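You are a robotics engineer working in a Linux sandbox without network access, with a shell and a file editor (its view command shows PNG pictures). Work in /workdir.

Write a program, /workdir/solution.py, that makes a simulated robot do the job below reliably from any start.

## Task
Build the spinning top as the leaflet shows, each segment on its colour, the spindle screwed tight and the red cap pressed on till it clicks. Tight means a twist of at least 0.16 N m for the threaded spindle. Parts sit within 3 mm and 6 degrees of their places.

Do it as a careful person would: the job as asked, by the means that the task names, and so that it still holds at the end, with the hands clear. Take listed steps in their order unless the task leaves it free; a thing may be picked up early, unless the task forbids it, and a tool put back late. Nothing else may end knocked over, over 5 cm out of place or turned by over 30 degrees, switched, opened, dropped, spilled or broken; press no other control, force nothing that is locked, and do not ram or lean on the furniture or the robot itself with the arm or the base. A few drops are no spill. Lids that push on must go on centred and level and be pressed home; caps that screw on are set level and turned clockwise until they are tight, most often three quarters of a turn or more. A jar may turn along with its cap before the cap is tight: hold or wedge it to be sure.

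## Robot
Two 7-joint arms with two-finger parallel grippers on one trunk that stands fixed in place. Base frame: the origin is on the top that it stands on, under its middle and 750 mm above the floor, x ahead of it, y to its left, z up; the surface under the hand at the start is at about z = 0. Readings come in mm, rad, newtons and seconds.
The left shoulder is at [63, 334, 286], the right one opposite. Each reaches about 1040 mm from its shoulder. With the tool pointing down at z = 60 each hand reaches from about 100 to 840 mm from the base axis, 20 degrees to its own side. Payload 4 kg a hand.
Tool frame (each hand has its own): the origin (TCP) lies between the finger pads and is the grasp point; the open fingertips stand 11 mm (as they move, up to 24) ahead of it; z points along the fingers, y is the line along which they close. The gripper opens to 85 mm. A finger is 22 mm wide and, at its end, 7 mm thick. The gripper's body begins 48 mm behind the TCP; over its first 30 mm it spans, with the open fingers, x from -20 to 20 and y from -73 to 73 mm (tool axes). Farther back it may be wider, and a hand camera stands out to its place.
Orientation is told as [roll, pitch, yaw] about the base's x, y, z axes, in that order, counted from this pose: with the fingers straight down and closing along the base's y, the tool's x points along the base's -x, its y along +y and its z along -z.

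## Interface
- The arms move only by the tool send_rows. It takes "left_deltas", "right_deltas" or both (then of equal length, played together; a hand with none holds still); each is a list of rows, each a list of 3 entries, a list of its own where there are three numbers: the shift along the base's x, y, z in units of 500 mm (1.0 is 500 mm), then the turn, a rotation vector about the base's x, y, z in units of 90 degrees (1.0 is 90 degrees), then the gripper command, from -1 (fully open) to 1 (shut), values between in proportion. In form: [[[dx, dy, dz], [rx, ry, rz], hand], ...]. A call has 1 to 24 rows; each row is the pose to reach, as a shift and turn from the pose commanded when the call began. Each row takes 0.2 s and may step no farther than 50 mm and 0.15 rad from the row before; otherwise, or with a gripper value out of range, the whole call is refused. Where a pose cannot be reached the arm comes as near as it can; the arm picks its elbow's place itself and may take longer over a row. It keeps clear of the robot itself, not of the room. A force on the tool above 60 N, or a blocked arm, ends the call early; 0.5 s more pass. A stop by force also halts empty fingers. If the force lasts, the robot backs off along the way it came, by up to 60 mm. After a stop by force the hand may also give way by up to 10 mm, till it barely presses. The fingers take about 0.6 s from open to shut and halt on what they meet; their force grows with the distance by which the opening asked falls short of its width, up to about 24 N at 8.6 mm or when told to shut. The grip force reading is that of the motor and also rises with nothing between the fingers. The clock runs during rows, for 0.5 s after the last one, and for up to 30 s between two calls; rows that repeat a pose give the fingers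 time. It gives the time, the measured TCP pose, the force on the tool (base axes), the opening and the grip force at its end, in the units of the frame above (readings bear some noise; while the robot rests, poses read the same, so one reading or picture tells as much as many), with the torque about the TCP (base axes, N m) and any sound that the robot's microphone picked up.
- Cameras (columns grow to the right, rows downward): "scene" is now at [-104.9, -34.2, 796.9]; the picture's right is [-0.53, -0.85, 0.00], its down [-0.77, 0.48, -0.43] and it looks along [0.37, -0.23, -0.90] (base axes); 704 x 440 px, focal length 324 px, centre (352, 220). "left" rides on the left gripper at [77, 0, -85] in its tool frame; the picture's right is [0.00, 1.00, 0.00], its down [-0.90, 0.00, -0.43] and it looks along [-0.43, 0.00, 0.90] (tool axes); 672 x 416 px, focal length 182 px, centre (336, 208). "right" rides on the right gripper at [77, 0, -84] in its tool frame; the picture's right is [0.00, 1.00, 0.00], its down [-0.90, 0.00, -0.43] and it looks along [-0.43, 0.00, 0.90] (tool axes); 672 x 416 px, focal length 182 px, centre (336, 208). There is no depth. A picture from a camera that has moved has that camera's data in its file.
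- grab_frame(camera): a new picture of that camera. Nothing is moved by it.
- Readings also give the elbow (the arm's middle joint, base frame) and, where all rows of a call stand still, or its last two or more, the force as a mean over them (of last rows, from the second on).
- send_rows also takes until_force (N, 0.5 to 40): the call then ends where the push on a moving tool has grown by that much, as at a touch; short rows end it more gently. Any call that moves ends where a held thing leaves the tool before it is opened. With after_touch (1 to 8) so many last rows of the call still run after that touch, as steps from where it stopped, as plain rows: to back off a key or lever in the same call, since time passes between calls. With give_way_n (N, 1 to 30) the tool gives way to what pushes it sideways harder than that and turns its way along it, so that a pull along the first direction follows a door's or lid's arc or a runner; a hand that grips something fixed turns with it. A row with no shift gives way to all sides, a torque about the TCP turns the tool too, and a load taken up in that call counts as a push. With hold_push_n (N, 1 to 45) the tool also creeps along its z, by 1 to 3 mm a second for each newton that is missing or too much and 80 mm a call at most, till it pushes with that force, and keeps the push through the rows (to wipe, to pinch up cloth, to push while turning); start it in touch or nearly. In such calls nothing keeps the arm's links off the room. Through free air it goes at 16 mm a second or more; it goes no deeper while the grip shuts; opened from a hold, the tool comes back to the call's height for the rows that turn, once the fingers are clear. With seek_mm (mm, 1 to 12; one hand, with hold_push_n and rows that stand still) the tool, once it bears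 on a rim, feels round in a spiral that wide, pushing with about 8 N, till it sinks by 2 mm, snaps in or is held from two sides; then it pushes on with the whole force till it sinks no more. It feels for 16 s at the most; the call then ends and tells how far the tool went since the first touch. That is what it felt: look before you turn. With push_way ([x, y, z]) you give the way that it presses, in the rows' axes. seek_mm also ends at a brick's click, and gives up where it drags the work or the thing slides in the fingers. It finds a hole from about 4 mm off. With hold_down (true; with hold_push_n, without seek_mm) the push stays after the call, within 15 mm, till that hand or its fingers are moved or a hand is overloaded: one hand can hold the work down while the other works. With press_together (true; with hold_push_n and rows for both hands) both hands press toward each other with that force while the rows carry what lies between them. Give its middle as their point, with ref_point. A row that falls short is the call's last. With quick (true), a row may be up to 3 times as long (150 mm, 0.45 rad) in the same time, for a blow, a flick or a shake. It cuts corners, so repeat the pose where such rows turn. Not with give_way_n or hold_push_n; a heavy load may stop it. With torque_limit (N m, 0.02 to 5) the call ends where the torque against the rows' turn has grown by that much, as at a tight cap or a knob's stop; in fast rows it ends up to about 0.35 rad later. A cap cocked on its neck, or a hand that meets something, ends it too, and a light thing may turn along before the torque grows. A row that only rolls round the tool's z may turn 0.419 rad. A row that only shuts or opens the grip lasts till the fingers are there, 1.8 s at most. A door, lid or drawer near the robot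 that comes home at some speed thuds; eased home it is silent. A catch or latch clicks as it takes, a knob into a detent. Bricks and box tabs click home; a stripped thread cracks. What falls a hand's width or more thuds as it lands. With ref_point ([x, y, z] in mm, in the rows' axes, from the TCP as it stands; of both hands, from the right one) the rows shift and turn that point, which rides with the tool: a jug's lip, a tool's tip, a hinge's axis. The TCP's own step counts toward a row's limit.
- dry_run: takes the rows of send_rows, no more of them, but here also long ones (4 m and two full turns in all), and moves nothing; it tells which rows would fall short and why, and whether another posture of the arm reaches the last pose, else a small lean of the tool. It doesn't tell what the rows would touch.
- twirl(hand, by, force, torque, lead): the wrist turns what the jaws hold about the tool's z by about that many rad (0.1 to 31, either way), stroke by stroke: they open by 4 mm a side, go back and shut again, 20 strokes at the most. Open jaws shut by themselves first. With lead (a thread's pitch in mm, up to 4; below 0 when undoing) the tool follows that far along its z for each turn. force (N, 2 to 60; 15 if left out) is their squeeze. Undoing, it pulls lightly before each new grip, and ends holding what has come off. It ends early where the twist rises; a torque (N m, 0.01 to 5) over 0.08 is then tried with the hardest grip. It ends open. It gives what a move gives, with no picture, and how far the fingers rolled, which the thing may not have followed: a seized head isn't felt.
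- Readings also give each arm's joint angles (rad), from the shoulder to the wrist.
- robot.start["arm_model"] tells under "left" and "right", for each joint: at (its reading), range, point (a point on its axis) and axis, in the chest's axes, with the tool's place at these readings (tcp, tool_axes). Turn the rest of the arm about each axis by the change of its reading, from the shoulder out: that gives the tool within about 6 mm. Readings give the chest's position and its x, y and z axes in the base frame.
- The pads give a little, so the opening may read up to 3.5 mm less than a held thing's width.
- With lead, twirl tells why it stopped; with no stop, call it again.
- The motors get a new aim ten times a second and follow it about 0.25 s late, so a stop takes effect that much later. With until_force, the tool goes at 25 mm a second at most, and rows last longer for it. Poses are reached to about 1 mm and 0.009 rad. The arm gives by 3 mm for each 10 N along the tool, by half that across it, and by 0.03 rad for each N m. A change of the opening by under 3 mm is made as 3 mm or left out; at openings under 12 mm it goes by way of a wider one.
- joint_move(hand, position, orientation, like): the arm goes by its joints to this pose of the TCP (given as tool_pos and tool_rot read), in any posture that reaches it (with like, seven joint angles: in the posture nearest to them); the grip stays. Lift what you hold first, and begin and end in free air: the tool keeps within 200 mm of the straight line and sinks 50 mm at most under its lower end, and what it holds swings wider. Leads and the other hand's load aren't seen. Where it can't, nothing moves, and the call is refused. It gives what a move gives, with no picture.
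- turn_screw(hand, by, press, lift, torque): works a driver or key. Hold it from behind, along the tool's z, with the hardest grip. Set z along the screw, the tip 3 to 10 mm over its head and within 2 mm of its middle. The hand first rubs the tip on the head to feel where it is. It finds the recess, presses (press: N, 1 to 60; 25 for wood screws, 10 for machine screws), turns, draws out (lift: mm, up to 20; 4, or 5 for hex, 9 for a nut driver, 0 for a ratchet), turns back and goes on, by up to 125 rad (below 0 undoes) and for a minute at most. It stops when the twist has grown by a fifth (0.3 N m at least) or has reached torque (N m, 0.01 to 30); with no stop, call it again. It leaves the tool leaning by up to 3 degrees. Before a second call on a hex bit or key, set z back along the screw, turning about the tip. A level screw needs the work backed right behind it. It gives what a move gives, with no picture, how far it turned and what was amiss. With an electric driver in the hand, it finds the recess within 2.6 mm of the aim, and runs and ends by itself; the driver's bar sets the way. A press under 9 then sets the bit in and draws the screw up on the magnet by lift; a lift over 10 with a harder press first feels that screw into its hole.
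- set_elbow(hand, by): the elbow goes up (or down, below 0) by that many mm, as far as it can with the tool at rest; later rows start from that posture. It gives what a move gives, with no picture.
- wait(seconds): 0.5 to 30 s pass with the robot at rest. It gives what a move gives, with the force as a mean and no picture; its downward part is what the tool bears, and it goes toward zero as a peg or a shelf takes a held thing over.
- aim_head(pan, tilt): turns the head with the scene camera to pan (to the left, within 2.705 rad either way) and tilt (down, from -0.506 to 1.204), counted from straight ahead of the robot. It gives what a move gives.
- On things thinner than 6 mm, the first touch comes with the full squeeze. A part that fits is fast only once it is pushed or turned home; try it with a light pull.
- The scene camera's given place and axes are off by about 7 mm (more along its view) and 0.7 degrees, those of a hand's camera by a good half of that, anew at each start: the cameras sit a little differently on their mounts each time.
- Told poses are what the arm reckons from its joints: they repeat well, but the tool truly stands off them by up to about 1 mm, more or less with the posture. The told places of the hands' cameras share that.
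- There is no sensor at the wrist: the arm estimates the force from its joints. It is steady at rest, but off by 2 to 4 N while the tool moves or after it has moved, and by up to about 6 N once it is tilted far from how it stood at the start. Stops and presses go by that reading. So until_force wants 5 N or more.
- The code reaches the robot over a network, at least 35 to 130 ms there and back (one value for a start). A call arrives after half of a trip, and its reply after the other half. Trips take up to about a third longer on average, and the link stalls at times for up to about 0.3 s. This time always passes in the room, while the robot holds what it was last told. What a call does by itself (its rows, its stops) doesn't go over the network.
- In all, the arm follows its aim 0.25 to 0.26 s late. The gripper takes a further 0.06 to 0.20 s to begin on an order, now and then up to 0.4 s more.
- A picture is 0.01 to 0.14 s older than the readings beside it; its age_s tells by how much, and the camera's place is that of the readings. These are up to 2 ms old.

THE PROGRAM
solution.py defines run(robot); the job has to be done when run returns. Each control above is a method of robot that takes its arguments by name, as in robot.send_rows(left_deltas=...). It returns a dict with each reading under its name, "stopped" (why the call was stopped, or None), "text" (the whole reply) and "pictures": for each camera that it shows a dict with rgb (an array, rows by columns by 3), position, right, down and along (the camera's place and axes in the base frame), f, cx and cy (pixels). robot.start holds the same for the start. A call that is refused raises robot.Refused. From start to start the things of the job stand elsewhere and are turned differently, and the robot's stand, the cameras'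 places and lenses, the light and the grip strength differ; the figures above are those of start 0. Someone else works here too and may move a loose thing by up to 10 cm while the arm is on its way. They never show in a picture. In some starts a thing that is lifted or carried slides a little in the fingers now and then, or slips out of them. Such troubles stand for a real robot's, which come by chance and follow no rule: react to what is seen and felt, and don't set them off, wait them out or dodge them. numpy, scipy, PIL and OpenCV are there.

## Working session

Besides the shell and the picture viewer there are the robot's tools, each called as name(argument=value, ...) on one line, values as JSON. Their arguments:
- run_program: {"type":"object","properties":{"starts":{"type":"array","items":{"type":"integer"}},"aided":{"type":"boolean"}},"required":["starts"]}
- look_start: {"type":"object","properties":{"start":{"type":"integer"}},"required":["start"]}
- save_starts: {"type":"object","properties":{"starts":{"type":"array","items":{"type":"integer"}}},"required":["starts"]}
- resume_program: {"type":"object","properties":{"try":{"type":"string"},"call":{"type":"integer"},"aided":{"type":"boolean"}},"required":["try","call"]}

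Start 0 reads:
clock: 0.0
left_tool_pos: [539.6, -62.8, 289.0]
left_tool_rot: [0.0, 0.0, 0.0]
left_force: [0.0, 0.0, 0.0]
left_wrist_torque: [0.0, 0.0, 0.0]
left_grip_width: 85.3
left_gripper_force: 0.0
left_joint angles: [0.6, 0.833, -0.271, 0.668, 0.201, 1.656, 2.374]
left_elbow: [318.9, 159.1, 569.9]
right_tool_pos: [414.8, -444.9, 344.9]
right_tool_rot: [-0.002, 0.0, 0.0]
right_force: [0.0, 0.0, 0.0]
right_wrist_torque: [0.0, 0.0, 0.0]
right_grip_width: 85.3
right_gripper_force: 0.0
right_joint angles: [0.545, 0.211, 1.075, 1.6, -0.187, 1.44, -2.595]
right_elbow: [145.0, -288.9, 695.9]
chest position: [0.1, -0.1, 285.8]
chest axes: [[1.0, 0.0004, 0.0], [-0.0004, 1.0, 0.0], [0.0, 0.0, 1.0]]
head pan, tilt: [-0.555, 1.126]
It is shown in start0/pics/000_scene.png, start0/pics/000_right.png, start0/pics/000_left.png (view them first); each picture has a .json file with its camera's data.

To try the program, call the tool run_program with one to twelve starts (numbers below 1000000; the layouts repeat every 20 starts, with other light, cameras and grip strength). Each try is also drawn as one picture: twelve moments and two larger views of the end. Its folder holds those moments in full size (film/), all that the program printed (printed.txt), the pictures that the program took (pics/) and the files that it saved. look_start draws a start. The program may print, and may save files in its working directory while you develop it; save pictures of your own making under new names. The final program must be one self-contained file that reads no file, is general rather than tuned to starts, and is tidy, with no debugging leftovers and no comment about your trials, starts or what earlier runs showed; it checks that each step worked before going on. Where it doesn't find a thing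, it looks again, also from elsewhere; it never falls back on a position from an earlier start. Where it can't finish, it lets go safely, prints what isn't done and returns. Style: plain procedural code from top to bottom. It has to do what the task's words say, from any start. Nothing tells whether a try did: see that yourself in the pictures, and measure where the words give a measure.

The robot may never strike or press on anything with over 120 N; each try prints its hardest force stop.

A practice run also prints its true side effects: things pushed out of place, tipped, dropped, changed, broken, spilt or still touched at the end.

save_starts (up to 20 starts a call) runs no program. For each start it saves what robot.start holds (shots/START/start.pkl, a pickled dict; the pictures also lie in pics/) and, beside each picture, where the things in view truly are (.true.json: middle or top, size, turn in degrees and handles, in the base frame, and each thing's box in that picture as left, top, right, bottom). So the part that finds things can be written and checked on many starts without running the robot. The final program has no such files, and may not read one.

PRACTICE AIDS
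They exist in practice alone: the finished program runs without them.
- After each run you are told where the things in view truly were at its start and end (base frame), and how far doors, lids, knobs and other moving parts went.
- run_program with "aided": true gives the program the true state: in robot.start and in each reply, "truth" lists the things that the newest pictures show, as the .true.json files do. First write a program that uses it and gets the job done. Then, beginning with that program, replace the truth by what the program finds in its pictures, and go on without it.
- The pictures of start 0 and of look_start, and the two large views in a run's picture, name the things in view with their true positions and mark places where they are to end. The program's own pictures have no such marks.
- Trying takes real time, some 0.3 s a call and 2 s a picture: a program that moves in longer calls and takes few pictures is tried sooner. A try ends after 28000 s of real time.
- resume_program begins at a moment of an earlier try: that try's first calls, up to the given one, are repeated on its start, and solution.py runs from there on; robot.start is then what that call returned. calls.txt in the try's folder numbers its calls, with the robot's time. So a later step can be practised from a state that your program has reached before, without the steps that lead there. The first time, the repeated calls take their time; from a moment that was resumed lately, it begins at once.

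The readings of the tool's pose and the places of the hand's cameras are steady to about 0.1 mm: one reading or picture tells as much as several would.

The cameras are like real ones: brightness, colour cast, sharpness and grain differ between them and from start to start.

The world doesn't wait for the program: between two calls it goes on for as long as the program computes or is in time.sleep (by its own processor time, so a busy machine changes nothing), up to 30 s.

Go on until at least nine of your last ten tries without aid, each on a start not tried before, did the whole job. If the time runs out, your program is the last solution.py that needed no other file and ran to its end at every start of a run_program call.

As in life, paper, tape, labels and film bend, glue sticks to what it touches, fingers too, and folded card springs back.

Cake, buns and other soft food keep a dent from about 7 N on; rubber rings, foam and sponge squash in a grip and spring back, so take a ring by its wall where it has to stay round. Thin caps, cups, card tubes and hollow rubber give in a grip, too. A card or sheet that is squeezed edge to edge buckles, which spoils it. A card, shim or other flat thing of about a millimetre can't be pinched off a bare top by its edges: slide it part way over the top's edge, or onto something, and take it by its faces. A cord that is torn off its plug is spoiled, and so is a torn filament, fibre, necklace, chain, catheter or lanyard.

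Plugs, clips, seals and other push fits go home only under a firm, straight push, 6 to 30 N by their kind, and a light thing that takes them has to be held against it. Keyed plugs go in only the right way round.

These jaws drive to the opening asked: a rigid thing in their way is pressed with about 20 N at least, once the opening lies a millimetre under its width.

```bash
cd /workdir && ls -laR . | head -50 && cat start0/pics/*.json; nproc; python3 -V
```

```text
.:
total 16
drwxr-xr-x  4 agent agent 4096 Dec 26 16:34 .
drwxr-xr-x 22 root  root  4096 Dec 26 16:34 ..
drwxr-xr-x  2 agent agent 4096 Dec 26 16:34 pics
drwxr-xr-x  3 agent agent 4096 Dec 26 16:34 start0

./pics:
total 8
drwxr-xr-x 2 agent agent 4096 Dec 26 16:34 .
drwxr-xr-x 4 agent agent 4096 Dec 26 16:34 ..

./start0:
total 12
drwxr-xr-x 3 agent agent 4096 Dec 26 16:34 .
drwxr-xr-x 4 agent agent 4096 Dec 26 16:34 ..
drwxr-xr-x 2 agent agent 4096 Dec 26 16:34 pics

./start0/pics:
total 1196
drwxr-xr-x 2 agent agent   4096 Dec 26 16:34 .
drwxr-xr-x 3 agent agent   4096 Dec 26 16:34 ..
-rw-r--r-- 1 agent agent    194 Jan  1  1970 000_left.json
-rw-r--r-- 1 agent agent 324544 Jan  1  1970 000_left.png
-rw-r--r-- 1 agent agent    193 Jan  1  1970 000_right.json
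-rw-r--r-- 1 agent agent 387004 Jan  1  1970 000_right.png
-rw-r--r-- 1 agent agent    197 Jan  1  1970 000_scene.json
-rw-r--r-- 1 agent agent 485864 Jan  1  1970 000_scene.png
{"position": [462.2, -62.8, 374.3], "right": [0.0013, 1.0, -0.0017], "down": [0.9024, -0.0004, 0.4309], "along": [0.4309, -0.0021, -0.9024], "f": 182.2, "cx": 336.0, "cy": 208.0, "age_s": 0.026}{"position": [338.5, -446.0, 429.1], "right": [0.0003, 1.0, -0.0021], "down": [0.9023, 0.0007, 0.4312], "along": [0.4312, -0.002, -0.9023], "f": 182.2, "cx": 336.0, "cy": 208.0, "age_s": 0.032}{"position": [-104.9, -34.2, 796.9], "right": [-0.5267, -0.8501, 0.0], "down": [-0.7675, 0.4755, -0.4298], "along": [0.3654, -0.2264, -0.9029], "f": 323.6, "cx": 352.0, "cy": 220.0, "age_s": 0.017}2
Python 3.13.15
```

View /workdir/start0/pics/000_scene.png

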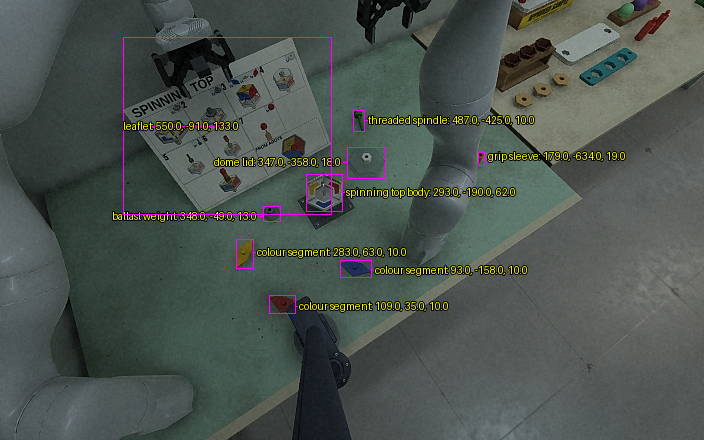

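View /workdir/start0/pics/000_right.png

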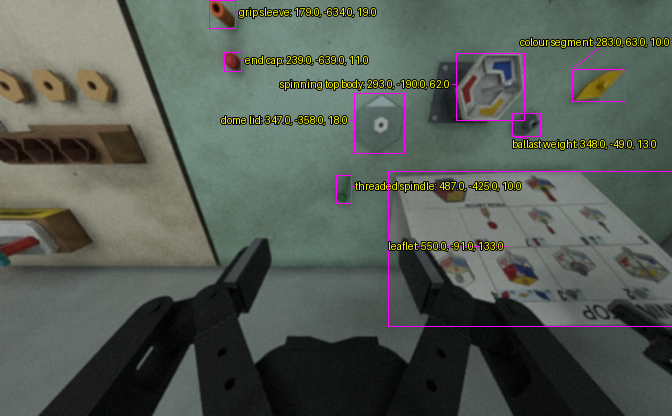

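View /workdir/start0/pics/000_left.png

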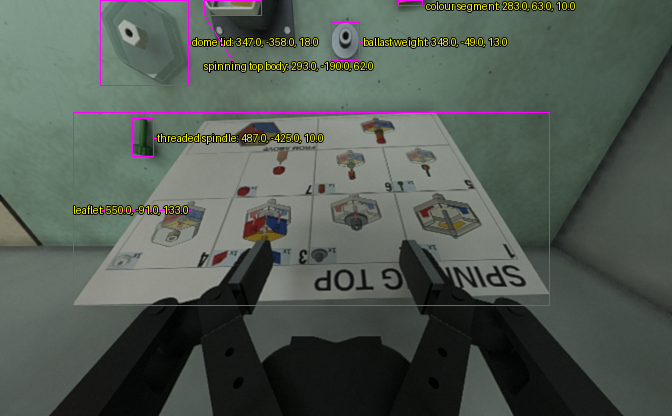

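save_starts(starts=[0,1,2,3,4,5,6,7,8,9,10,11,12,13,14,15,16,17,18,19])

```text
shots/0: start.pkl, pics/000_scene.true.json, pics/000_right.true.json, pics/000_left.true.json
shots/1: start.pkl, pics/000_scene.true.json, pics/000_right.true.json, pics/000_left.true.json
shots/2: start.pkl, pics/000_scene.true.json, pics/000_right.true.json, pics/000_left.true.json
shots/3: start.pkl, pics/000_scene.true.json, pics/000_right.true.json, pics/000_left.true.json
shots/4: start.pkl, pics/000_scene.true.json, pics/000_right.true.json, pics/000_left.true.json
shots/5: start.pkl, pics/000_scene.true.json, pics/000_right.true.json, pics/000_left.true.json
shots/6: start.pkl, pics/000_scene.true.json, pics/000_right.true.json, pics/000_left.true.json
shots/7: start.pkl, pics/000_scene.true.json, pics/000_right.true.json, pics/000_left.true.json
shots/8: start.pkl, pics/000_scene.true.json, pics/000_right.true.json, pics/000_left.true.json
shots/9: start.pkl, pics/000_scene.true.json, pics/000_right.true.json, pics/000_left.true.json
shots/10: start.pkl, pics/000_scene.true.json, pics/000_right.true.json, pics/000_left.true.json
shots/11: start.pkl, pics/000_scene.true.json, pics/000_right.true.json, pics/000_left.true.json
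shots/12: start.pkl, pics/000_scene.true.json, pics/000_right.true.json, pics/000_left.true.json
shots/13: start.pkl, pics/000_scene.true.json, pics/000_right.true.json, pics/000_left.true.json
shots/14: start.pkl, pics/000_scene.true.json, pics/000_right.true.json, pics/000_left.true.json
shots/15: start.pkl, pics/000_scene.true.json, pics/000_right.true.json, pics/000_left.true.json
shots/16: start.pkl, pics/000_scene.true.json, pics/000_right.true.json, pics/000_left.true.json
shots/17: start.pkl, pics/000_scene.true.json, pics/000_right.true.json, pics/000_left.true.json
shots/18: start.pkl, pics/000_scene.true.json, pics/000_right.true.json, pics/000_left.true.json
shots/19: start.pkl, pics/000_scene.true.json, pics/000_right.true.json, pics/000_left.true.json
```

```bash
cd /workdir && ls -R shots/0; cat shots/0/pics/000_scene.true.json; echo; cat shots/0/pics/000_right.true.json; echo; python3 -c "
import pickle
d=pickle.load(open('shots/0/start.pkl','rb'))
for k,v in d.items():
    if k!='pictures': print(k,':',v)
print({k:{kk:(vv if kk!='rgb' else vv.shape) for kk,vv in v.items()} for k,v in d['pictures'].items()})
"; pip list 2>/dev/null
```

```text
shots/0:
pics
start.pkl

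shots/0/pics:
000_left.json
000_left.png
000_left.true.json
000_right.json
000_right.png
000_right.true.json
000_scene.json
000_scene.png
000_scene.true.json
{"time_s": 0.0, "things": [{"name": "ballast weight", "centre": [348.0, -49.0, 13.0], "size": [44.0, 44.0, 26.0], "yaw": 8.0, "tilt": 0, "foot_top_z": [0.0, 26.0], "box": [263, 206, 280, 221]}, {"name": "colour segment", "centre": [109.0, 35.0, 10.0], "size": [38.0, 82.0, 20.0], "yaw": 129.0, "tilt": 0, "foot_top_z": [0.0, 20.0], "box": [269, 295, 295, 313]}, {"name": "colour segment", "centre": [283.0, 63.0, 10.0], "size": [38.0, 82.0, 20.0], "yaw": 38.0, "tilt": 0, "foot_top_z": [0.0, 20.0], "box": [236, 239, 253, 268]}, {"name": "colour segment", "centre": [93.0, -158.0, 10.0], "size": [38.0, 82.0, 20.0], "yaw": 132.0, "tilt": 0, "foot_top_z": [0.0, 20.0], "box": [340, 260, 371, 277]}, {"name": "dome lid", "centre": [347.0, -358.0, 18.0], "size": [114.0, 99.0, 36.0], "yaw": 121.0, "tilt": 0, "foot_top_z": [0.0, 36.0], "box": [347, 147, 385, 178]}, {"name": "grip sleeve", "centre": [179.0, -634.0, 19.0], "size": [22.0, 22.0, 38.0], "yaw": -9.0, "tilt": 0, "foot_top_z": [0.0, 38.0], "box": [478, 152, 484, 165]}, {"name": "threaded spindle", "centre": [487.0, -425.0, 10.0], "size": [27.0, 27.0, 66.0], "yaw": -148.0, "tilt": 100, "foot_top_z": [-11.0, 31.0], "box": [353, 110, 364, 131]}, {"name": "end cap", "centre": [239.0, -639.0, 11.0], "size": [26.0, 26.0, 21.0], "yaw": 13.0, "tilt": 0, "foot_top_z": [0.0, 21.0]}, {"name": "leaflet", "centre": [550.0, -91.0, 133.0], "size": [420.0, 193.0, 265.0], "yaw": -88.0, "tilt": 0, "foot_top_z": [0.0, 265.0], "box": [123, 37, 331, 214]}, {"name": "spinning top body", "centre": [293.0, -190.0, 62.0], "size": [106.0, 92.0, 108.0], "yaw": -90.0, "tilt": 0, "foot_top_z": [8.0,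 116.0], "box": [306, 174, 342, 211]}]}
{"time_s": 0.0, "things": [{"name": "ballast weight", "centre": [348.0, -49.0, 13.0], "size": [44.0, 44.0, 26.0], "yaw": 8.0, "tilt": 0, "foot_top_z": [0.0, 26.0], "box": [512, 113, 540, 136]}, {"name": "colour segment", "centre": [109.0, 35.0, 10.0], "size": [38.0, 82.0, 20.0], "yaw": 129.0, "tilt": 0, "foot_top_z": [0.0, 20.0]}, {"name": "colour segment", "centre": [283.0, 63.0, 10.0], "size": [38.0, 82.0, 20.0], "yaw": 38.0, "tilt": 0, "foot_top_z": [0.0, 20.0], "box": [572, 69, 625, 101]}, {"name": "colour segment", "centre": [93.0, -158.0, 10.0], "size": [38.0, 82.0, 20.0], "yaw": 132.0, "tilt": 0, "foot_top_z": [0.0, 20.0]}, {"name": "dome lid", "centre": [347.0, -358.0, 18.0], "size": [114.0, 99.0, 36.0], "yaw": 121.0, "tilt": 0, "foot_top_z": [0.0, 36.0], "box": [354, 93, 404, 153]}, {"name": "grip sleeve", "centre": [179.0, -634.0, 19.0], "size": [22.0, 22.0, 38.0], "yaw": -9.0, "tilt": 0, "foot_top_z": [0.0, 38.0], "box": [209, 0, 235, 28]}, {"name": "threaded spindle", "centre": [487.0, -425.0, 10.0], "size": [27.0, 27.0, 66.0], "yaw": -148.0, "tilt": 100, "foot_top_z": [-11.0, 31.0], "box": [336, 175, 351, 203]}, {"name": "end cap", "centre": [239.0, -639.0, 11.0], "size": [26.0, 26.0, 21.0], "yaw": 13.0, "tilt": 0, "foot_top_z": [0.0, 21.0], "box": [224, 52, 241, 71]}, {"name": "leaflet", "centre": [550.0, -91.0, 133.0], "size": [420.0, 193.0, 265.0], "yaw": -88.0, "tilt": 0, "foot_top_z": [0.0, 265.0], "box": [388, 171, 672, 326]}, {"name": "spinning top body", "centre": [293.0, -190.0, 62.0], "size": [106.0, 92.0, 108.0], "yaw": -90.0, "tilt": 0, "foot_top_z": [8.0, 116.0], "box": [456, 53, 524, 120]}]}
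stopped : None
text : clock: 0.0
left_tool_pos: [539.6, -62.8, 289.0]
left_tool_rot: [0.0, 0.0, 0.0]
left_force: [0.0, 0.0, 0.0]
left_wrist_torque: [0.0, 0.0, 0.0]
left_grip_width: 85.3
left_gripper_force: 0.0
left_joint angles: [0.6, 0.833, -0.271, 0.668, 0.201, 1.656, 2.374]
left_elbow: [318.9, 159.1, 569.9]
right_tool_pos: [414.8, -444.9, 344.9]
right_tool_rot: [-0.002, 0.0, 0.0]
right_force: [0.0, 0.0, 0.0]
right_wrist_torque: [0.0, 0.0, 0.0]
right_grip_width: 85.3
right_gripper_force: 0.0
right_joint angles: [0.545, 0.211, 1.075, 1.6, -0.187, 1.44, -2.595]
right_elbow: [145.0, -288.9, 695.9]
chest position: [0.1, -0.1, 285.8]
chest axes: [[1.0, 0.0004, 0.0], [-0.0004, 1.0, 0.0], [0.0, 0.0, 1.0]]
head pan, tilt: [-0.555, 1.126]
clock : 0.0
left_tool_pos : [539.6, -62.8, 289.0]
left_tool_rot : [0.0, 0.0, 0.0]
left_force : [0.0, 0.0, 0.0]
left_wrist_torque : [0.0, 0.0, 0.0]
left_grip_width : 85.3
left_gripper_force : 0.0
left_joint angles : [0.6, 0.833, -0.271, 0.668, 0.201, 1.656, 2.374]
left_elbow : [318.9, 159.1, 569.9]
right_tool_pos : [414.8, -444.9, 344.9]
right_tool_rot : [-0.002, 0.0, 0.0]
right_force : [0.0, 0.0, 0.0]
right_wrist_torque : [0.0, 0.0, 0.0]
right_grip_width : 85.3
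right_gripper_force : 0.0
right_joint angles : [0.545, 0.211, 1.075, 1.6, -0.187, 1.44, -2.595]
right_elbow : [145.0, -288.9, 695.9]
chest position : [0.1, -0.1, 285.8]
chest axes : [[1.0, 0.0004, 0.0], [-0.0004, 1.0, 0.0], [0.0, 0.0, 1.0]]
head pan, tilt : [-0.555, 1.126]
arm_model : {'left': {'at': [0.60092, 0.83287, -0.27105, 0.66811, 0.20001, 1.65684, 2.374], 'range': [[-3.05433, 3.05433], [-2.19911, 2.19911], [-3.05433, 3.05433], [0.03491, 2.53073], [-3.05433, 3.05433], [-2.04204, 2.04204], [-3.05433, 3.05433]], 'point': [[60.0, 330.0, -128.3], [63.0, 334.4, 0.0], [195.0, 251.7, 141.6], [319.0, 159.2, 284.4], [463.9, 10.5, 303.6], [539.7, -62.9, 312.8], [539.6, -63.1, 145.3]], 'axis': [[0.0, 0.0, -1.0], [0.5654, 0.8248, 0.0], [0.6103, -0.4184, 0.6727], [0.6933, 0.6929, -0.198], [0.7165, -0.6922, 0.0864], [0.6949, 0.7192, -0.0001], [0.0002, -0.0004, -1.0]], 'slides': [False, False, False, False, False, False, False], 'tcp': [539.6, -63.2, 3.3], 'tool_axes': [[-1.0, 0.0005, -0.0002], [0.0005, 1.0, -0.0004], [0.0002, -0.0004, -1.0]]}, 'right': {'at': [0.54489, 0.21136, 1.07565, 1.60064, -0.18692, 1.44042, -2.59565], 'range': [[-3.05433, 3.05433], [-2.19911, 2.19911], [-3.05433, 3.05433], [0.03491, 2.53073], [-3.05433, 3.05433], [-2.04204, 2.04204], [-3.05433, 3.05433]], 'point': [[60.0, -330.0, -128.3], [62.8, -334.6, 0.0], [103.8, -317.2, 205.7], [144.7, -288.9, 410.3], [324.5, -390.7, 382.2], [414.4, -445.1, 368.6], [414.6, -445.1, 201.1]], 'axis': [[0.0, 0.0, 1.0], [-0.5183, 0.8552, 0.0], [-0.1795, -0.1088, -0.9777], [0.4895, 0.8522, -0.1846], [-0.8476, 0.5148, 0.1289], [0.5191, 0.8547, -0.0004], [-0.0007, 0.0009, 1.0]], 'slides': [False, False, False, False, False, False, False], 'tcp': [414.7, -445.2, 59.1], 'tool_axes': [[-1.0, -0.0002, -0.0007], [-0.0002, 1.0, -0.0009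], [0.0007, -0.0009, -1.0]]}}
{'scene': {'position': array([-104.9,  -34.2,  796.9]), 'right': array([-0.5267, -0.8501,  0.    ]), 'down': array([-0.7675,  0.4755, -0.4298]), 'along': array([ 0.3654, -0.2264, -0.9029]), 'f': 323.6, 'cx': 352.0, 'cy': 220.0, 'age_s': 0.017, 'rgb': (440, 704, 3)}, 'right': {'position': array([ 338.5, -446. ,  429.1]), 'right': array([ 3.0e-04,  1.0e+00, -2.1e-03]), 'down': array([9.023e-01, 7.000e-04, 4.312e-01]), 'along': array([ 0.4312, -0.002 , -0.9023]), 'f': 182.2, 'cx': 336.0, 'cy': 208.0, 'age_s': 0.032, 'rgb': (416, 672, 3)}, 'left': {'position': array([462.2, -62.8, 374.3]), 'right': array([ 0.0013,  1.    , -0.0017]), 'down': array([ 9.024e-01, -4.000e-04,  4.309e-01]), 'along': array([ 0.4309, -0.0021, -0.9024]), 'f': 182.2, 'cx': 336.0, 'cy': 208.0, 'age_s': 0.026, 'rgb': (416, 672, 3)}}
```

```bash
cd /workdir && mkdir -p tmp && python3 -c "
import pickle,json,numpy as np
from PIL import Image
ims=[]
for s in range(20):
    d=pickle.load(open(f'shots/{s}/start.pkl','rb'))
    T={}
    for c in ['scene','left','right']:
        for t in json.load(open(f'shots/{s}/pics/000_{c}.true.json'))['things']:
            T[(t['name'],tuple(t['centre']))]=t
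    print(s,d['left_tool_pos'],d['left_tool_rot'],d['right_tool_pos'],d['right_tool_rot'],d['head pan, tilt'],d['chest position'],d['pictures']['scene']['position'],d['pictures']['scene']['f'],d['pictures']['left']['f'])
    for k,t in sorted(T.items()): print('    ',t['name'],t['centre'],t['size'],t['yaw'],t['tilt'],t['foot_top_z'])
    ims.append(d['pictures']['scene']['rgb'])
for k in range(0,20,4):
    Image.fromarray(np.vstack([np.hstack(ims[k:k+2]),np.hstack(ims[k+2:k+4])])).save(f'tmp/sc{k}.png')
"; python3 -c "import cv2,scipy,numpy;print(cv2.__version__,scipy.__version__,numpy.__version__)"; python3 -c "import matplotlib"; which gcc
```

```text
0 [539.6, -62.8, 289.0] [0.0, 0.0, 0.0] [414.8, -444.9, 344.9] [-0.002, 0.0, 0.0] [-0.555, 1.126] [0.1, -0.1, 285.8] [-104.9  -34.2  796.9] 323.6 182.2
     ballast weight [348.0, -49.0, 13.0] [44.0, 44.0, 26.0] 8.0 0 [0.0, 26.0]
     colour segment [93.0, -158.0, 10.0] [38.0, 82.0, 20.0] 132.0 0 [0.0, 20.0]
     colour segment [109.0, 35.0, 10.0] [38.0, 82.0, 20.0] 129.0 0 [0.0, 20.0]
     colour segment [283.0, 63.0, 10.0] [38.0, 82.0, 20.0] 38.0 0 [0.0, 20.0]
     dome lid [347.0, -358.0, 18.0] [114.0, 99.0, 36.0] 121.0 0 [0.0, 36.0]
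     end cap [239.0, -639.0, 11.0] [26.0, 26.0, 21.0] 13.0 0 [0.0, 21.0]
     grip sleeve [179.0, -634.0, 19.0] [22.0, 22.0, 38.0] -9.0 0 [0.0, 38.0]
     leaflet [550.0, -91.0, 133.0] [420.0, 193.0, 265.0] -88.0 0 [0.0, 265.0]
     spinning top body [293.0, -190.0, 62.0] [106.0, 92.0, 108.0] -90.0 0 [8.0, 116.0]
     threaded spindle [487.0, -425.0, 10.0] [27.0, 27.0, 66.0] -148.0 100 [-11.0, 31.0]
1 [364.1, 95.1, 382.1] [0.0, 0.0, 0.002] [412.3, -203.3, 366.4] [0.0, 0.0, 0.0] [-0.353, 1.201] [-0.1, -0.0, 285.8] [-104.7  -20.5  792.4] 277.4 182.2
     ballast weight [259.0, 285.0, 13.0] [44.0, 44.0, 26.0] -94.0 0 [0.0, 26.0]
     colour segment [79.0, 75.0, 10.0] [38.0, 82.0, 20.0] 80.0 0 [0.0, 20.0]
     colour segment [343.0, 124.0, 10.0] [38.0, 82.0, 20.0] 68.0 0 [0.0, 20.0]
     colour segment [353.0, 206.0, 10.0] [38.0, 82.0, 20.0] 100.0 0 [0.0, 20.0]
     dome lid [249.0, -194.0, 18.0] [114.0, 99.0, 36.0] -48.0 0 [0.0, 36.0]
     end cap [186.0, -395.0, 11.0] [26.0, 26.0, 21.0] -60.0 0 [0.0, 21.0]
     grip sleeve [186.0, 37.0, 19.0] [22.0, 22.0, 38.0] -27.0 0 [0.0, 38.0]
     leaflet [550.0, -47.0, 133.0] [420.0, 193.0, 265.0] -85.0 0 [0.0, 265.0]
     spinning top body [293.0, -40.0, 62.0] [106.0, 92.0, 108.0] -90.0 0 [8.0, 116.0]
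     threaded spindle [419.0, -372.0, 10.0] [27.0, 27.0, 66.0] -29.0 100 [-10.0, 30.0]
2 [471.5, 339.7, 378.2] [0.0, -0.002, 0.0] [368.1, -76.0, 328.1] [0.0, -0.002, -0.002] [-0.019, 1.196] [0.0, 0.1, 285.8] [-100.7   -1.2  792.7] 342.5 182.2
     ballast weight [387.0, 185.0, 13.0] [44.0, 44.0, 26.0] -157.0 0 [0.0, 26.0]
     colour segment [62.0, 122.0, 10.0] [38.0, 82.0, 20.0] -140.0 0 [0.0, 20.0]
     colour segment [185.0, 346.0, 10.0] [38.0, 82.0, 20.0] -138.0 0 [0.0, 20.0]
     colour segment [422.0, 286.0, 10.0] [38.0, 82.0, 20.0] 49.0 0 [0.0, 20.0]
     dome lid [338.0, -146.0, 18.0] [114.0, 99.0, 36.0] -53.0 0 [0.0, 36.0]
     end cap [366.0, -344.0, 11.0] [26.0, 26.0, 21.0] 107.0 0 [0.0, 21.0]
     grip sleeve [284.0, 114.0, 19.0] [22.0, 22.0, 38.0] 17.0 0 [0.0, 38.0]
     leaflet [537.0, -25.0, 133.0] [420.0, 193.0, 265.0] -90.0 0 [0.0, 265.0]
     spinning top body [293.0, 10.0, 62.0] [106.0, 92.0, 108.0] -90.0 0 [8.0, 116.0]
     threaded spindle [106.0, -106.0, 10.0] [27.0, 27.0, 66.0] 26.0 100 [-10.0, 30.0]
3 [420.5, 444.4, 328.9] [0.0, -0.002, 0.0] [374.8, -32.9, 354.0] [0.0, 0.0, -0.002] [0.222, 1.15] [-0.0, -0.0, 285.8] [-98.7  13.8 795.4] 317.4 182.2
     ballast weight [324.0, 330.0, 13.0] [44.0, 44.0, 26.0] -86.0 0 [0.0, 26.0]
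     colour segment [137.0, 471.0, 10.0] [38.0, 82.0, 20.0] 44.0 0 [0.0, 20.0]
     colour segment [187.0, 141.0, 10.0] [38.0, 82.0, 20.0] 20.0 0 [0.0, 20.0]
     colour segment [315.0, 244.0, 10.0] [38.0, 82.0, 20.0] -23.0 0 [0.0, 20.0]
     dome lid [306.0, -64.0, 18.0] [114.0, 99.0, 36.0] -68.0 0 [0.0, 36.0]
     end cap [171.0, -276.0, 11.0] [26.0, 26.0, 21.0] 59.0 0 [0.0, 21.0]
     grip sleeve [237.0, -177.0, 19.0] [22.0, 22.0, 38.0] -92.0 0 [0.0, 38.0]
     leaflet [574.0, 147.0, 133.0] [420.0, 193.0, 265.0] -86.0 0 [0.0, 265.0]
     spinning top body [293.0, 110.0, 62.0] [106.0, 92.0, 108.0] -90.0 0 [8.0, 116.0]
     threaded spindle [180.0, -20.0, 10.0] [27.0, 27.0, 66.0] -165.0 100 [-11.0, 31.0]
4 [492.3, 388.2, 323.8] [0.0, 0.0, 0.0] [374.9, -29.7, 382.8] [0.0, 0.0, 0.0] [0.056, 1.094] [0.2, 0.1, 286.0] [-89.8   4.1 793.1] 352.3 182.2
     ballast weight [326.0, 278.0, 13.0] [44.0, 44.0, 26.0] 11.0 0 [0.0, 26.0]
     colour segment [125.0, 121.0, 10.0] [38.0, 82.0, 20.0] -114.0 0 [0.0, 20.0]
     colour segment [192.0, 333.0, 10.0] [38.0, 82.0, 20.0] 115.0 0 [0.0, 20.0]
     colour segment [412.0, 384.0, 10.0] [38.0, 82.0, 20.0] 122.0 0 [0.0, 20.0]
     dome lid [250.0, -51.0, 18.0] [114.0, 99.0, 36.0] 117.0 0 [0.0, 36.0]
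     end cap [347.0, -227.0, 11.0] [26.0, 26.0, 21.0] -62.0 0 [0.0, 21.0]
     grip sleeve [274.0, -170.0, 19.0] [22.0, 22.0, 38.0] -9.0 0 [0.0, 38.0]
     leaflet [518.0, 49.0, 133.0] [420.0, 193.0, 265.0] -77.0 0 [0.0, 265.0]
     spinning top body [243.0, 110.0, 62.0] [106.0, 92.0, 108.0] -90.0 0 [8.0, 116.0]
     threaded spindle [302.0, -301.0, 10.0] [27.0, 27.0, 66.0] -143.0 100 [-11.0, 31.0]
5 [466.4, 525.8, 342.8] [0.0, 0.0, 0.0] [371.5, 62.7, 314.4] [-0.002, 0.0, 0.0] [0.667, 1.127] [-0.1, 0.1, 285.8] [-109.1   39.9  796.8] 272.7 182.2
     ballast weight [379.0, 275.0, 13.0] [44.0, 44.0, 26.0] -48.0 0 [0.0, 26.0]
     colour segment [249.0, 312.0, 10.0] [38.0, 82.0, 20.0] -143.0 0 [0.0, 20.0]
     colour segment [263.0, 455.0, 10.0] [38.0, 82.0, 20.0] -52.0 0 [0.0, 20.0]
     colour segment [405.0, 391.0, 10.0] [38.0, 82.0, 20.0] -120.0 0 [0.0, 20.0]
     dome lid [373.0, -48.0, 18.0] [114.0, 99.0, 36.0] -18.0 0 [0.0, 36.0]
     end cap [364.0, -172.0, 11.0] [26.0, 26.0, 21.0] 160.0 0 [0.0, 21.0]
     grip sleeve [246.0, -148.0, 19.0] [22.0, 22.0, 38.0] -13.0 0 [0.0, 38.0]
     leaflet [576.0, 101.0, 133.0] [420.0, 193.0, 265.0] -93.0 0 [0.0, 265.0]
     spinning top body [293.0, 110.0, 62.0] [106.0, 92.0, 108.0] -90.0 0 [8.0, 116.0]
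     threaded spindle [160.0, 68.0, 10.0] [27.0, 27.0, 66.0] -56.0 100 [-9.0, 29.0]
6 [495.0, 384.9, 332.6] [0.002, 0.0, 0.0] [440.4, -129.2, 326.3] [0.0, 0.0, 0.004] [0.276, 0.976] [0.1, -0.2, 285.7] [-87.1  20.6 807.5] 289.5 182.2
     ballast weight [170.0, 300.0, 13.0] [44.0, 44.0, 26.0] 121.0 0 [0.0, 26.0]
     colour segment [95.0, 197.0, 10.0] [38.0, 82.0, 20.0] -172.0 0 [0.0, 20.0]
     colour segment [298.0, 255.0, 10.0] [38.0, 82.0, 20.0] 95.0 0 [0.0, 20.0]
     colour segment [329.0, 473.0, 10.0] [38.0, 82.0, 20.0] 143.0 0 [0.0, 20.0]
     dome lid [528.0, -287.0, 18.0] [114.0, 99.0, 36.0] -90.0 0 [0.0, 36.0]
     end cap [246.0, -141.0, 11.0] [26.0, 26.0, 21.0] -32.0 0 [0.0, 21.0]
     grip sleeve [325.0, -168.0, 19.0] [22.0, 22.0, 38.0] -144.0 0 [0.0, 38.0]
     leaflet [518.0, 162.0, 133.0] [420.0, 193.0, 265.0] -79.0 0 [0.0, 265.0]
     spinning top body [293.0, 60.0, 62.0] [106.0, 92.0, 108.0] -90.0 0 [8.0, 116.0]
     threaded spindle [219.0, -21.0, 10.0] [27.0, 27.0, 66.0] 111.0 100 [-11.0, 31.0]
7 [386.9, 381.3, 310.8] [0.004, 0.002, -0.005] [375.2, -28.6, 344.8] [0.0, 0.0, 0.0] [0.14, 1.197] [-0.1, 0.2, 285.6] [-101.6    8.2  792.5] 315.0 182.2
     ballast weight [273.0, 209.0, 13.0] [44.0, 44.0, 26.0] -172.0 0 [0.0, 26.0]
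     colour segment [173.0, 201.0, 10.0] [38.0, 82.0, 20.0] -148.0 0 [0.0, 20.0]
     colour segment [225.0, 419.0, 10.0] [38.0, 82.0, 20.0] 60.0 0 [0.0, 20.0]
     colour segment [275.0, 311.0, 10.0] [38.0, 82.0, 20.0] 57.0 0 [0.0, 20.0]
     dome lid [129.0, -113.0, 18.0] [114.0, 99.0, 36.0] 115.0 0 [0.0, 36.0]
     end cap [148.0, -309.0, 11.0] [26.0, 26.0, 21.0] 69.0 0 [0.0, 21.0]
     grip sleeve [257.0, -250.0, 19.0] [22.0, 22.0, 38.0] 111.0 0 [0.0, 38.0]
     leaflet [516.0, 62.0, 133.0] [420.0, 193.0, 265.0] -89.0 0 [0.0, 265.0]
     spinning top body [243.0, 60.0, 62.0] [106.0, 92.0, 108.0] -90.0 0 [8.0, 116.0]
     threaded spindle [346.0, -83.0, 10.0] [27.0, 27.0, 66.0] -22.0 100 [-9.0, 29.0]
8 [448.6, 417.0, 317.5] [-0.002, 0.0, 0.002] [375.8, -10.1, 302.8] [0.002, 0.0, 0.002] [0.168, 1.22] [-0.0, -0.2, 285.7] [-103.6    9.5  791.1] 327.1 182.2
     ballast weight [174.0, 323.0, 13.0] [44.0, 44.0, 26.0] -120.0 0 [0.0, 26.0]
     colour segment [259.0, -27.0, 10.0] [38.0, 82.0, 20.0] -140.0 0 [0.0, 20.0]
     colour segment [314.0, 362.0, 10.0] [38.0, 82.0, 20.0] -135.0 0 [0.0, 20.0]
     dome lid [65.0, -170.0, 18.0] [114.0, 99.0, 36.0] -84.0 0 [0.0, 36.0]
     end cap [288.0, -251.0, 11.0] [26.0, 26.0, 21.0] 5.0 0 [0.0, 21.0]
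     grip sleeve [209.0, 49.0, 19.0] [22.0, 22.0, 38.0] -123.0 0 [0.0, 38.0]
     leaflet [495.0, 187.0, 133.0] [420.0, 193.0, 265.0] -94.0 0 [0.0, 265.0]
     spinning top body [243.0, 160.0, 62.0] [106.0, 92.0, 108.0] -90.0 0 [8.0, 116.0]
     threaded spindle [307.0, -180.0, 10.0] [27.0, 27.0, 66.0] -56.0 100 [-9.0, 29.0]
9 [487.1, 240.2, 304.3] [0.0, -0.002, 0.0] [427.4, -171.6, 327.1] [0.002, -0.002, 0.0] [-0.138, 1.201] [0.1, -0.0, 285.8] [-101.7   -8.1  792.3] 337.7 182.2
     ballast weight [65.0, 133.0, 13.0] [44.0, 44.0, 26.0] 54.0 0 [0.0, 26.0]
     colour segment [164.0, 82.0, 10.0] [38.0, 82.0, 20.0] -86.0 0 [0.0, 20.0]
     colour segment [305.0, 254.0, 10.0] [38.0, 82.0, 20.0] 103.0 0 [0.0, 20.0]
     colour segment [486.0, 245.0, 10.0] [38.0, 82.0, 20.0] -118.0 0 [0.0, 20.0]
     dome lid [164.0, -134.0, 18.0] [114.0, 99.0, 36.0] -147.0 0 [0.0, 36.0]
     end cap [306.0, -257.0, 11.0] [26.0, 26.0, 21.0] -91.0 0 [0.0, 21.0]
     grip sleeve [361.0, -269.0, 19.0] [22.0, 22.0, 38.0] -37.0 0 [0.0, 38.0]
     leaflet [566.0, -28.0, 133.0] [420.0, 193.0, 265.0] -90.0 0 [0.0, 265.0]
     spinning top body [293.0, 10.0, 62.0] [106.0, 92.0, 108.0] -90.0 0 [8.0, 116.0]
     threaded spindle [291.0, -120.0, 10.0] [27.0, 27.0, 66.0] 138.0 100 [-9.0, 29.0]
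10 [356.2, 119.9, 366.9] [0.0, 0.0, 0.0] [367.7, -277.2, 332.6] [0.0, -0.002, -0.003] [0.103, 1.201] [-0.2, 0.1, 285.9] [-101.5    5.9  792.3] 266.3 182.2
     ballast weight [22.0, 174.0, 13.0] [44.0, 44.0, 26.0] 8.0 0 [0.0, 26.0]
     colour segment [132.0, 235.0, 10.0] [38.0, 82.0, 20.0] -70.0 0 [0.0, 20.0]
     colour segment [203.0, 102.0, 10.0] [38.0, 82.0, 20.0] -90.0 0 [0.0, 20.0]
     colour segment [259.0, 217.0, 10.0] [38.0, 82.0, 20.0] -3.0 0 [0.0, 20.0]
     dome lid [264.0, -422.0, 18.0] [114.0, 99.0, 36.0] -169.0 0 [0.0, 36.0]
     end cap [184.0, -286.0, 11.0] [26.0, 26.0, 21.0] 52.0 0 [0.0, 21.0]
     grip sleeve [-68.0, -240.0, 19.0] [22.0, 22.0, 38.0] 8.0 0 [0.0, 38.0]
     leaflet [418.0, 40.0, 133.0] [420.0, 193.0, 265.0] -96.0 0 [0.0, 265.0]
     spinning top body [143.0, 10.0, 62.0] [106.0, 92.0, 108.0] -90.0 0 [8.0, 116.0]
     threaded spindle [102.0, -126.0, 10.0] [27.0, 27.0, 66.0] -97.0 100 [-12.0, 33.0]
11 [459.7, 5.7, 393.5] [0.0, 0.0, 0.0] [414.0, -470.8, 352.4] [0.0, 0.0, 0.0] [-0.171, 1.094] [0.0, -0.0, 285.8] [-93.7 -11.5 799.1] 334.1 182.2
     ballast weight [389.0, -21.0, 13.0] [44.0, 44.0, 26.0] 178.0 0 [0.0, 26.0]
     colour segment [203.0, 286.0, 10.0] [38.0, 82.0, 20.0] -56.0 0 [0.0, 20.0]
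     colour segment [211.0, 130.0, 10.0] [38.0, 82.0, 20.0] -167.0 0 [0.0, 20.0]
     colour segment [306.0, 61.0, 10.0] [38.0, 82.0, 20.0] 171.0 0 [0.0, 20.0]
     dome lid [48.0, -180.0, 18.0] [114.0, 99.0, 36.0] 140.0 0 [0.0, 36.0]
     end cap [395.0, -121.0, 11.0] [26.0, 26.0, 21.0] -117.0 0 [0.0, 21.0]
     grip sleeve [309.0, -280.0, 19.0] [22.0, 22.0, 38.0] -6.0 0 [0.0, 38.0]
     leaflet [547.0, -87.0, 133.0] [420.0, 193.0, 265.0] -86.0 0 [0.0, 265.0]
     spinning top body [293.0, -90.0, 62.0] [106.0, 92.0, 108.0] -90.0 0 [8.0, 116.0]
     threaded spindle [372.0, -342.0, 10.0] [27.0, 27.0, 66.0] -106.0 100 [-10.0, 30.0]
12 [400.6, 225.6, 313.0] [0.0, 0.0, 0.0] [352.3, -133.5, 389.1] [0.002, 0.0, -0.002] [-0.031, 1.115] [-0.1, 0.0, 285.8] [-94.4  -2.  797.6] 277.3 182.2
     ballast weight [371.0, 122.0, 13.0] [44.0, 44.0, 26.0] 5.0 0 [0.0, 26.0]
     colour segment [193.0, 297.0, 10.0] [38.0, 82.0, 20.0] 15.0 0 [0.0, 20.0]
     colour segment [377.0, 429.0, 10.0] [38.0, 82.0, 20.0] 58.0 0 [0.0, 20.0]
     colour segment [382.0, 285.0, 10.0] [38.0, 82.0, 20.0] 71.0 0 [0.0, 20.0]
     dome lid [287.0, -141.0, 18.0] [114.0, 99.0, 36.0] -93.0 0 [0.0, 36.0]
     end cap [288.0, -258.0, 11.0] [26.0, 26.0, 21.0] 106.0 0 [0.0, 21.0]
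     grip sleeve [200.0, -281.0, 19.0] [22.0, 22.0, 38.0] -117.0 0 [0.0, 38.0]
     leaflet [576.0, -9.0, 133.0] [420.0, 193.0, 265.0] -101.0 0 [0.0, 265.0]
     spinning top body [293.0, 10.0, 62.0] [106.0, 92.0, 108.0] -90.0 0 [8.0, 116.0]
     threaded spindle [368.0, -357.0, 10.0] [27.0, 27.0, 66.0] 134.0 100 [-11.0, 31.0]
13 [459.7, 7.4, 360.5] [0.0, 0.0, 0.0] [424.0, -560.5, 304.4] [0.0, 0.0, 0.002] [-0.169, 1.187] [0.1, 0.1, 285.8] [-100.9  -10.2  793.2] 344.3 182.2
     ballast weight [322.0, 76.0, 13.0] [44.0, 44.0, 26.0] 96.0 0 [0.0, 26.0]
     colour segment [113.0, 105.0, 10.0] [38.0, 82.0, 20.0] -98.0 0 [0.0, 20.0]
     colour segment [140.0, -26.0, 10.0] [38.0, 82.0, 20.0] -62.0 0 [0.0, 20.0]
     colour segment [390.0, 188.0, 10.0] [38.0, 82.0, 20.0] 90.0 0 [0.0, 20.0]
     dome lid [289.0, -425.0, 18.0] [114.0, 99.0, 36.0] -101.0 0 [0.0, 36.0]
     end cap [259.0, -282.0, 11.0] [26.0, 26.0, 21.0] 29.0 0 [0.0, 21.0]
     leaflet [533.0, -141.0, 133.0] [420.0, 193.0, 265.0] -91.0 0 [0.0, 265.0]
     spinning top body [293.0, -90.0, 62.0] [106.0, 92.0, 108.0] -90.0 0 [8.0, 116.0]
     threaded spindle [131.0, -240.0, 10.0] [27.0, 27.0, 66.0] -123.0 100 [-9.0, 29.0]
     wafer cone [387.0, -900.0, 49.0] [55.0, 48.0, 70.0] -90.0 0 [14.0, 84.0]
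     wafer cone [387.0, -832.0, 49.0] [55.0, 48.0, 70.0] -90.0 0 [14.0, 84.0]
     wafer rim [277.0, -815.0, 9.0] [59.0, 51.0, 17.0] -98.0 0 [0.0, 17.0]
     wooden cone stand [387.0, -900.0, 33.0] [216.0, 84.0, 66.0] -90.0 0 [0.0, 66.0]
14 [454.9, 432.0, 307.1] [0.0, 0.0, 0.0] [376.0, -13.1, 311.0] [0.0, 0.0, 0.0] [0.489, 1.112] [0.1, -0.1, 285.8] [-101.9   30.8  797.8] 320.1 182.2
     ballast weight [315.0, 250.0, 13.0] [44.0, 44.0, 26.0] -173.0 0 [0.0, 26.0]
     colour segment [190.0, 302.0, 10.0] [38.0, 82.0, 20.0] 157.0 0 [0.0, 20.0]
     colour segment [343.0, 453.0, 10.0] [38.0, 82.0, 20.0] 35.0 0 [0.0, 20.0]
     colour segment [388.0, 136.0, 10.0] [38.0, 82.0, 20.0] 10.0 0 [0.0, 20.0]
     dome lid [312.0, -82.0, 18.0] [114.0, 99.0, 36.0] -42.0 0 [0.0, 36.0]
     end cap [491.0, -169.0, 11.0] [26.0, 26.0, 21.0] 142.0 0 [0.0, 21.0]
     grip sleeve [188.0, 156.0, 19.0] [22.0, 22.0, 38.0] 143.0 0 [0.0, 38.0]
     leaflet [565.0, 154.0, 133.0] [420.0, 193.0, 265.0] -95.0 0 [0.0, 265.0]
     spinning top body [293.0, 110.0, 62.0] [106.0, 92.0, 108.0] -90.0 0 [8.0, 116.0]
     threaded spindle [180.0, -176.0, 10.0] [27.0, 27.0, 66.0] 131.0 100 [-10.0, 30.0]
15 [428.6, 458.1, 357.6] [0.0, 0.0, 0.0] [369.2, 73.7, 353.3] [0.0, 0.0, 0.0] [0.36, 1.138] [-0.1, 0.1, 285.8] [-100.2   22.6  796.2] 328.9 182.2
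     ballast weight [359.0, 59.0, 13.0] [44.0, 44.0, 26.0] 103.0 0 [0.0, 26.0]
     colour segment [101.0, 458.0, 10.0] [38.0, 82.0, 20.0] -158.0 0 [0.0, 20.0]
     colour segment [169.0, 303.0, 10.0] [38.0, 82.0, 20.0] -129.0 0 [0.0, 20.0]
     colour segment [371.0, 471.0, 10.0] [38.0, 82.0, 20.0] 124.0 0 [0.0, 20.0]
     dome lid [146.0, -6.0, 18.0] [114.0, 99.0, 36.0] -12.0 0 [0.0, 36.0]
     end cap [333.0, -186.0, 11.0] [26.0, 26.0, 21.0] -56.0 0 [0.0, 21.0]
     grip sleeve [248.0, -218.0, 19.0] [22.0, 22.0, 38.0] -96.0 0 [0.0, 38.0]
     leaflet [558.0, 178.0, 133.0] [420.0, 193.0, 265.0] -83.0 0 [0.0, 265.0]
     spinning top body [293.0, 210.0, 62.0] [106.0, 92.0, 108.0] -90.0 0 [8.0, 116.0]
     threaded spindle [255.0, 88.0, 10.0] [27.0, 27.0, 66.0] -129.0 100 [-11.0, 31.0]
16 [414.8, 199.6, 299.6] [0.0, -0.002, 0.0] [363.4, -98.8, 352.0] [0.002, -0.002, 0.0] [-0.169, 1.19] [-0.2, 0.0, 285.8] [-101.2  -10.   792.9] 321.1 182.2
     ballast weight [190.0, 384.0, 13.0] [44.0, 44.0, 26.0] 60.0 0 [0.0, 26.0]
     colour segment [172.0, 236.0, 10.0] [38.0, 82.0, 20.0] -43.0 0 [0.0, 20.0]
     colour segment [371.0, 226.0, 10.0] [38.0, 82.0, 20.0] 163.0 0 [0.0, 20.0]
     colour segment [526.0, 326.0, 10.0] [38.0, 82.0, 20.0] -74.0 0 [0.0, 20.0]
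     dome lid [375.0, -400.0, 18.0] [114.0, 99.0, 36.0] -57.0 0 [0.0, 36.0]
     end cap [222.0, -211.0, 11.0] [26.0, 26.0, 21.0] -95.0 0 [0.0, 21.0]
     grip sleeve [187.0, -154.0, 19.0] [22.0, 22.0, 38.0] 176.0 0 [0.0, 38.0]
     leaflet [568.0, -18.0, 133.0] [420.0, 193.0, 265.0] -93.0 0 [0.0, 265.0]
     spinning top body [293.0, 10.0, 62.0] [106.0, 92.0, 108.0] -90.0 0 [8.0, 116.0]
     threaded spindle [292.0, -206.0, 10.0] [27.0, 27.0, 66.0] -54.0 100 [-9.0, 29.0]
17 [537.8, 418.6, 301.7] [0.0, 0.0, 0.002] [376.0, -1.9, 308.2] [0.0, 0.0, 0.001] [0.129, 1.185] [-0.1, -0.0, 285.7] [-100.4    7.7  793.2] 340.4 182.2
     ballast weight [297.0, 347.0, 13.0] [44.0, 44.0, 26.0] 32.0 0 [0.0, 26.0]
     colour segment [111.0, 153.0, 10.0] [38.0, 82.0, 20.0] 112.0 0 [0.0, 20.0]
     colour segment [238.0, 228.0, 10.0] [38.0, 82.0, 20.0] 10.0 0 [0.0, 20.0]
     colour segment [319.0, 503.0, 10.0] [38.0, 82.0, 20.0] -92.0 0 [0.0, 20.0]
     dome lid [190.0, -192.0, 18.0] [114.0, 99.0, 36.0] -36.0 0 [0.0, 36.0]
     end cap [134.0, -18.0, 11.0] [26.0, 26.0, 21.0] -16.0 0 [0.0, 21.0]
     grip sleeve [305.0, -123.0, 19.0] [22.0, 22.0, 38.0] -91.0 0 [0.0, 38.0]
     leaflet [530.0, 92.0, 133.0] [420.0, 193.0, 265.0] -71.0 0 [0.0, 265.0]
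     spinning top body [293.0, 110.0, 62.0] [106.0, 92.0, 108.0] -90.0 0 [8.0, 116.0]
     threaded spindle [352.0, -248.0, 10.0] [27.0, 27.0, 66.0] -16.0 100 [-10.0, 30.0]
18 [454.0, 71.2, 381.6] [0.0, 0.0, 0.0] [452.1, -301.1, 289.7] [-0.001, 0.0, 0.0] [0.134, 1.155] [0.0, -0.1, 285.7] [-98.1   8.3 795.1] 341.9 182.2
     ballast weight [224.0, 96.0, 13.0] [44.0, 44.0, 26.0] -137.0 0 [0.0, 26.0]
     colour segment [177.0, 192.0, 10.0] [38.0, 82.0, 20.0] 2.0 0 [0.0, 20.0]
     colour segment [351.0, 123.0, 10.0] [38.0, 82.0, 20.0] 155.0 0 [0.0, 20.0]
     colour segment [396.0, 231.0, 10.0] [38.0, 82.0, 20.0] 136.0 0 [0.0, 20.0]
     dome lid [71.0, -166.0, 18.0] [114.0, 99.0, 36.0] -28.0 0 [0.0, 36.0]
     end cap [333.0, -313.0, 11.0] [26.0, 26.0, 21.0] 137.0 0 [0.0, 21.0]
     grip sleeve [279.0, -157.0, 19.0] [22.0, 22.0, 38.0] 70.0 0 [0.0, 38.0]
     leaflet [553.0, 54.0, 133.0] [420.0, 193.0, 265.0] -91.0 0 [0.0, 265.0]
     spinning top body [293.0, -40.0, 62.0] [106.0, 92.0, 108.0] -90.0 0 [8.0, 116.0]
     threaded spindle [482.0, -400.0, 10.0] [27.0, 27.0, 66.0] -33.0 100 [-11.0, 31.0]
19 [452.0, 83.2, 287.6] [0.0, 0.0, 0.0] [512.3, -384.8, 286.7] [0.0, -0.002, 0.001] [-0.07, 1.201] [-0.0, 0.0, 285.9] [-101.3   -4.2  792.3] 290.8 182.2
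     ballast weight [370.0, -145.0, 13.0] [44.0, 44.0, 26.0] 52.0 0 [0.0, 26.0]
     colour segment [303.0, 168.0, 10.0] [38.0, 82.0, 20.0] 94.0 0 [0.0, 20.0]
     colour segment [402.0, 24.0, 10.0] [38.0, 82.0, 20.0] 179.0 0 [0.0, 20.0]
     colour segment [449.0, 408.0, 10.0] [38.0, 82.0, 20.0] 111.0 0 [0.0, 20.0]
     dome lid [61.0, -114.0, 18.0] [114.0, 99.0, 36.0] 177.0 0 [0.0, 36.0]
     end cap [159.0, -254.0, 11.0] [26.0, 26.0, 21.0] 65.0 0 [0.0, 21.0]
     grip sleeve [275.0, -411.0, 19.0] [22.0, 22.0, 38.0] -20.0 0 [0.0, 38.0]
     leaflet [536.0, 99.0, 133.0] [420.0, 193.0, 265.0] -91.0 0 [0.0, 265.0]
     spinning top body [293.0, 10.0, 62.0] [106.0, 92.0, 108.0] -90.0 0 [8.0, 116.0]
     threaded spindle [242.0, -111.0, 10.0] [27.0, 27.0, 66.0] 161.0 100 [-11.0, 31.0]
     wafer cone [387.0, -732.0, 49.0] [55.0, 48.0, 70.0] -90.0 0 [14.0, 84.0]
4.12.0 1.16.1 2.3.5Traceback (most recent call last):
  File "<string>", line 1, in <module>
    import matplotlib
ModuleNotFoundError: No module named 'matplotlib'
which: no gcc in (/usr/local/sbin:/usr/local/bin:/usr/sbin:/usr/bin:/sbin:/bin)
```

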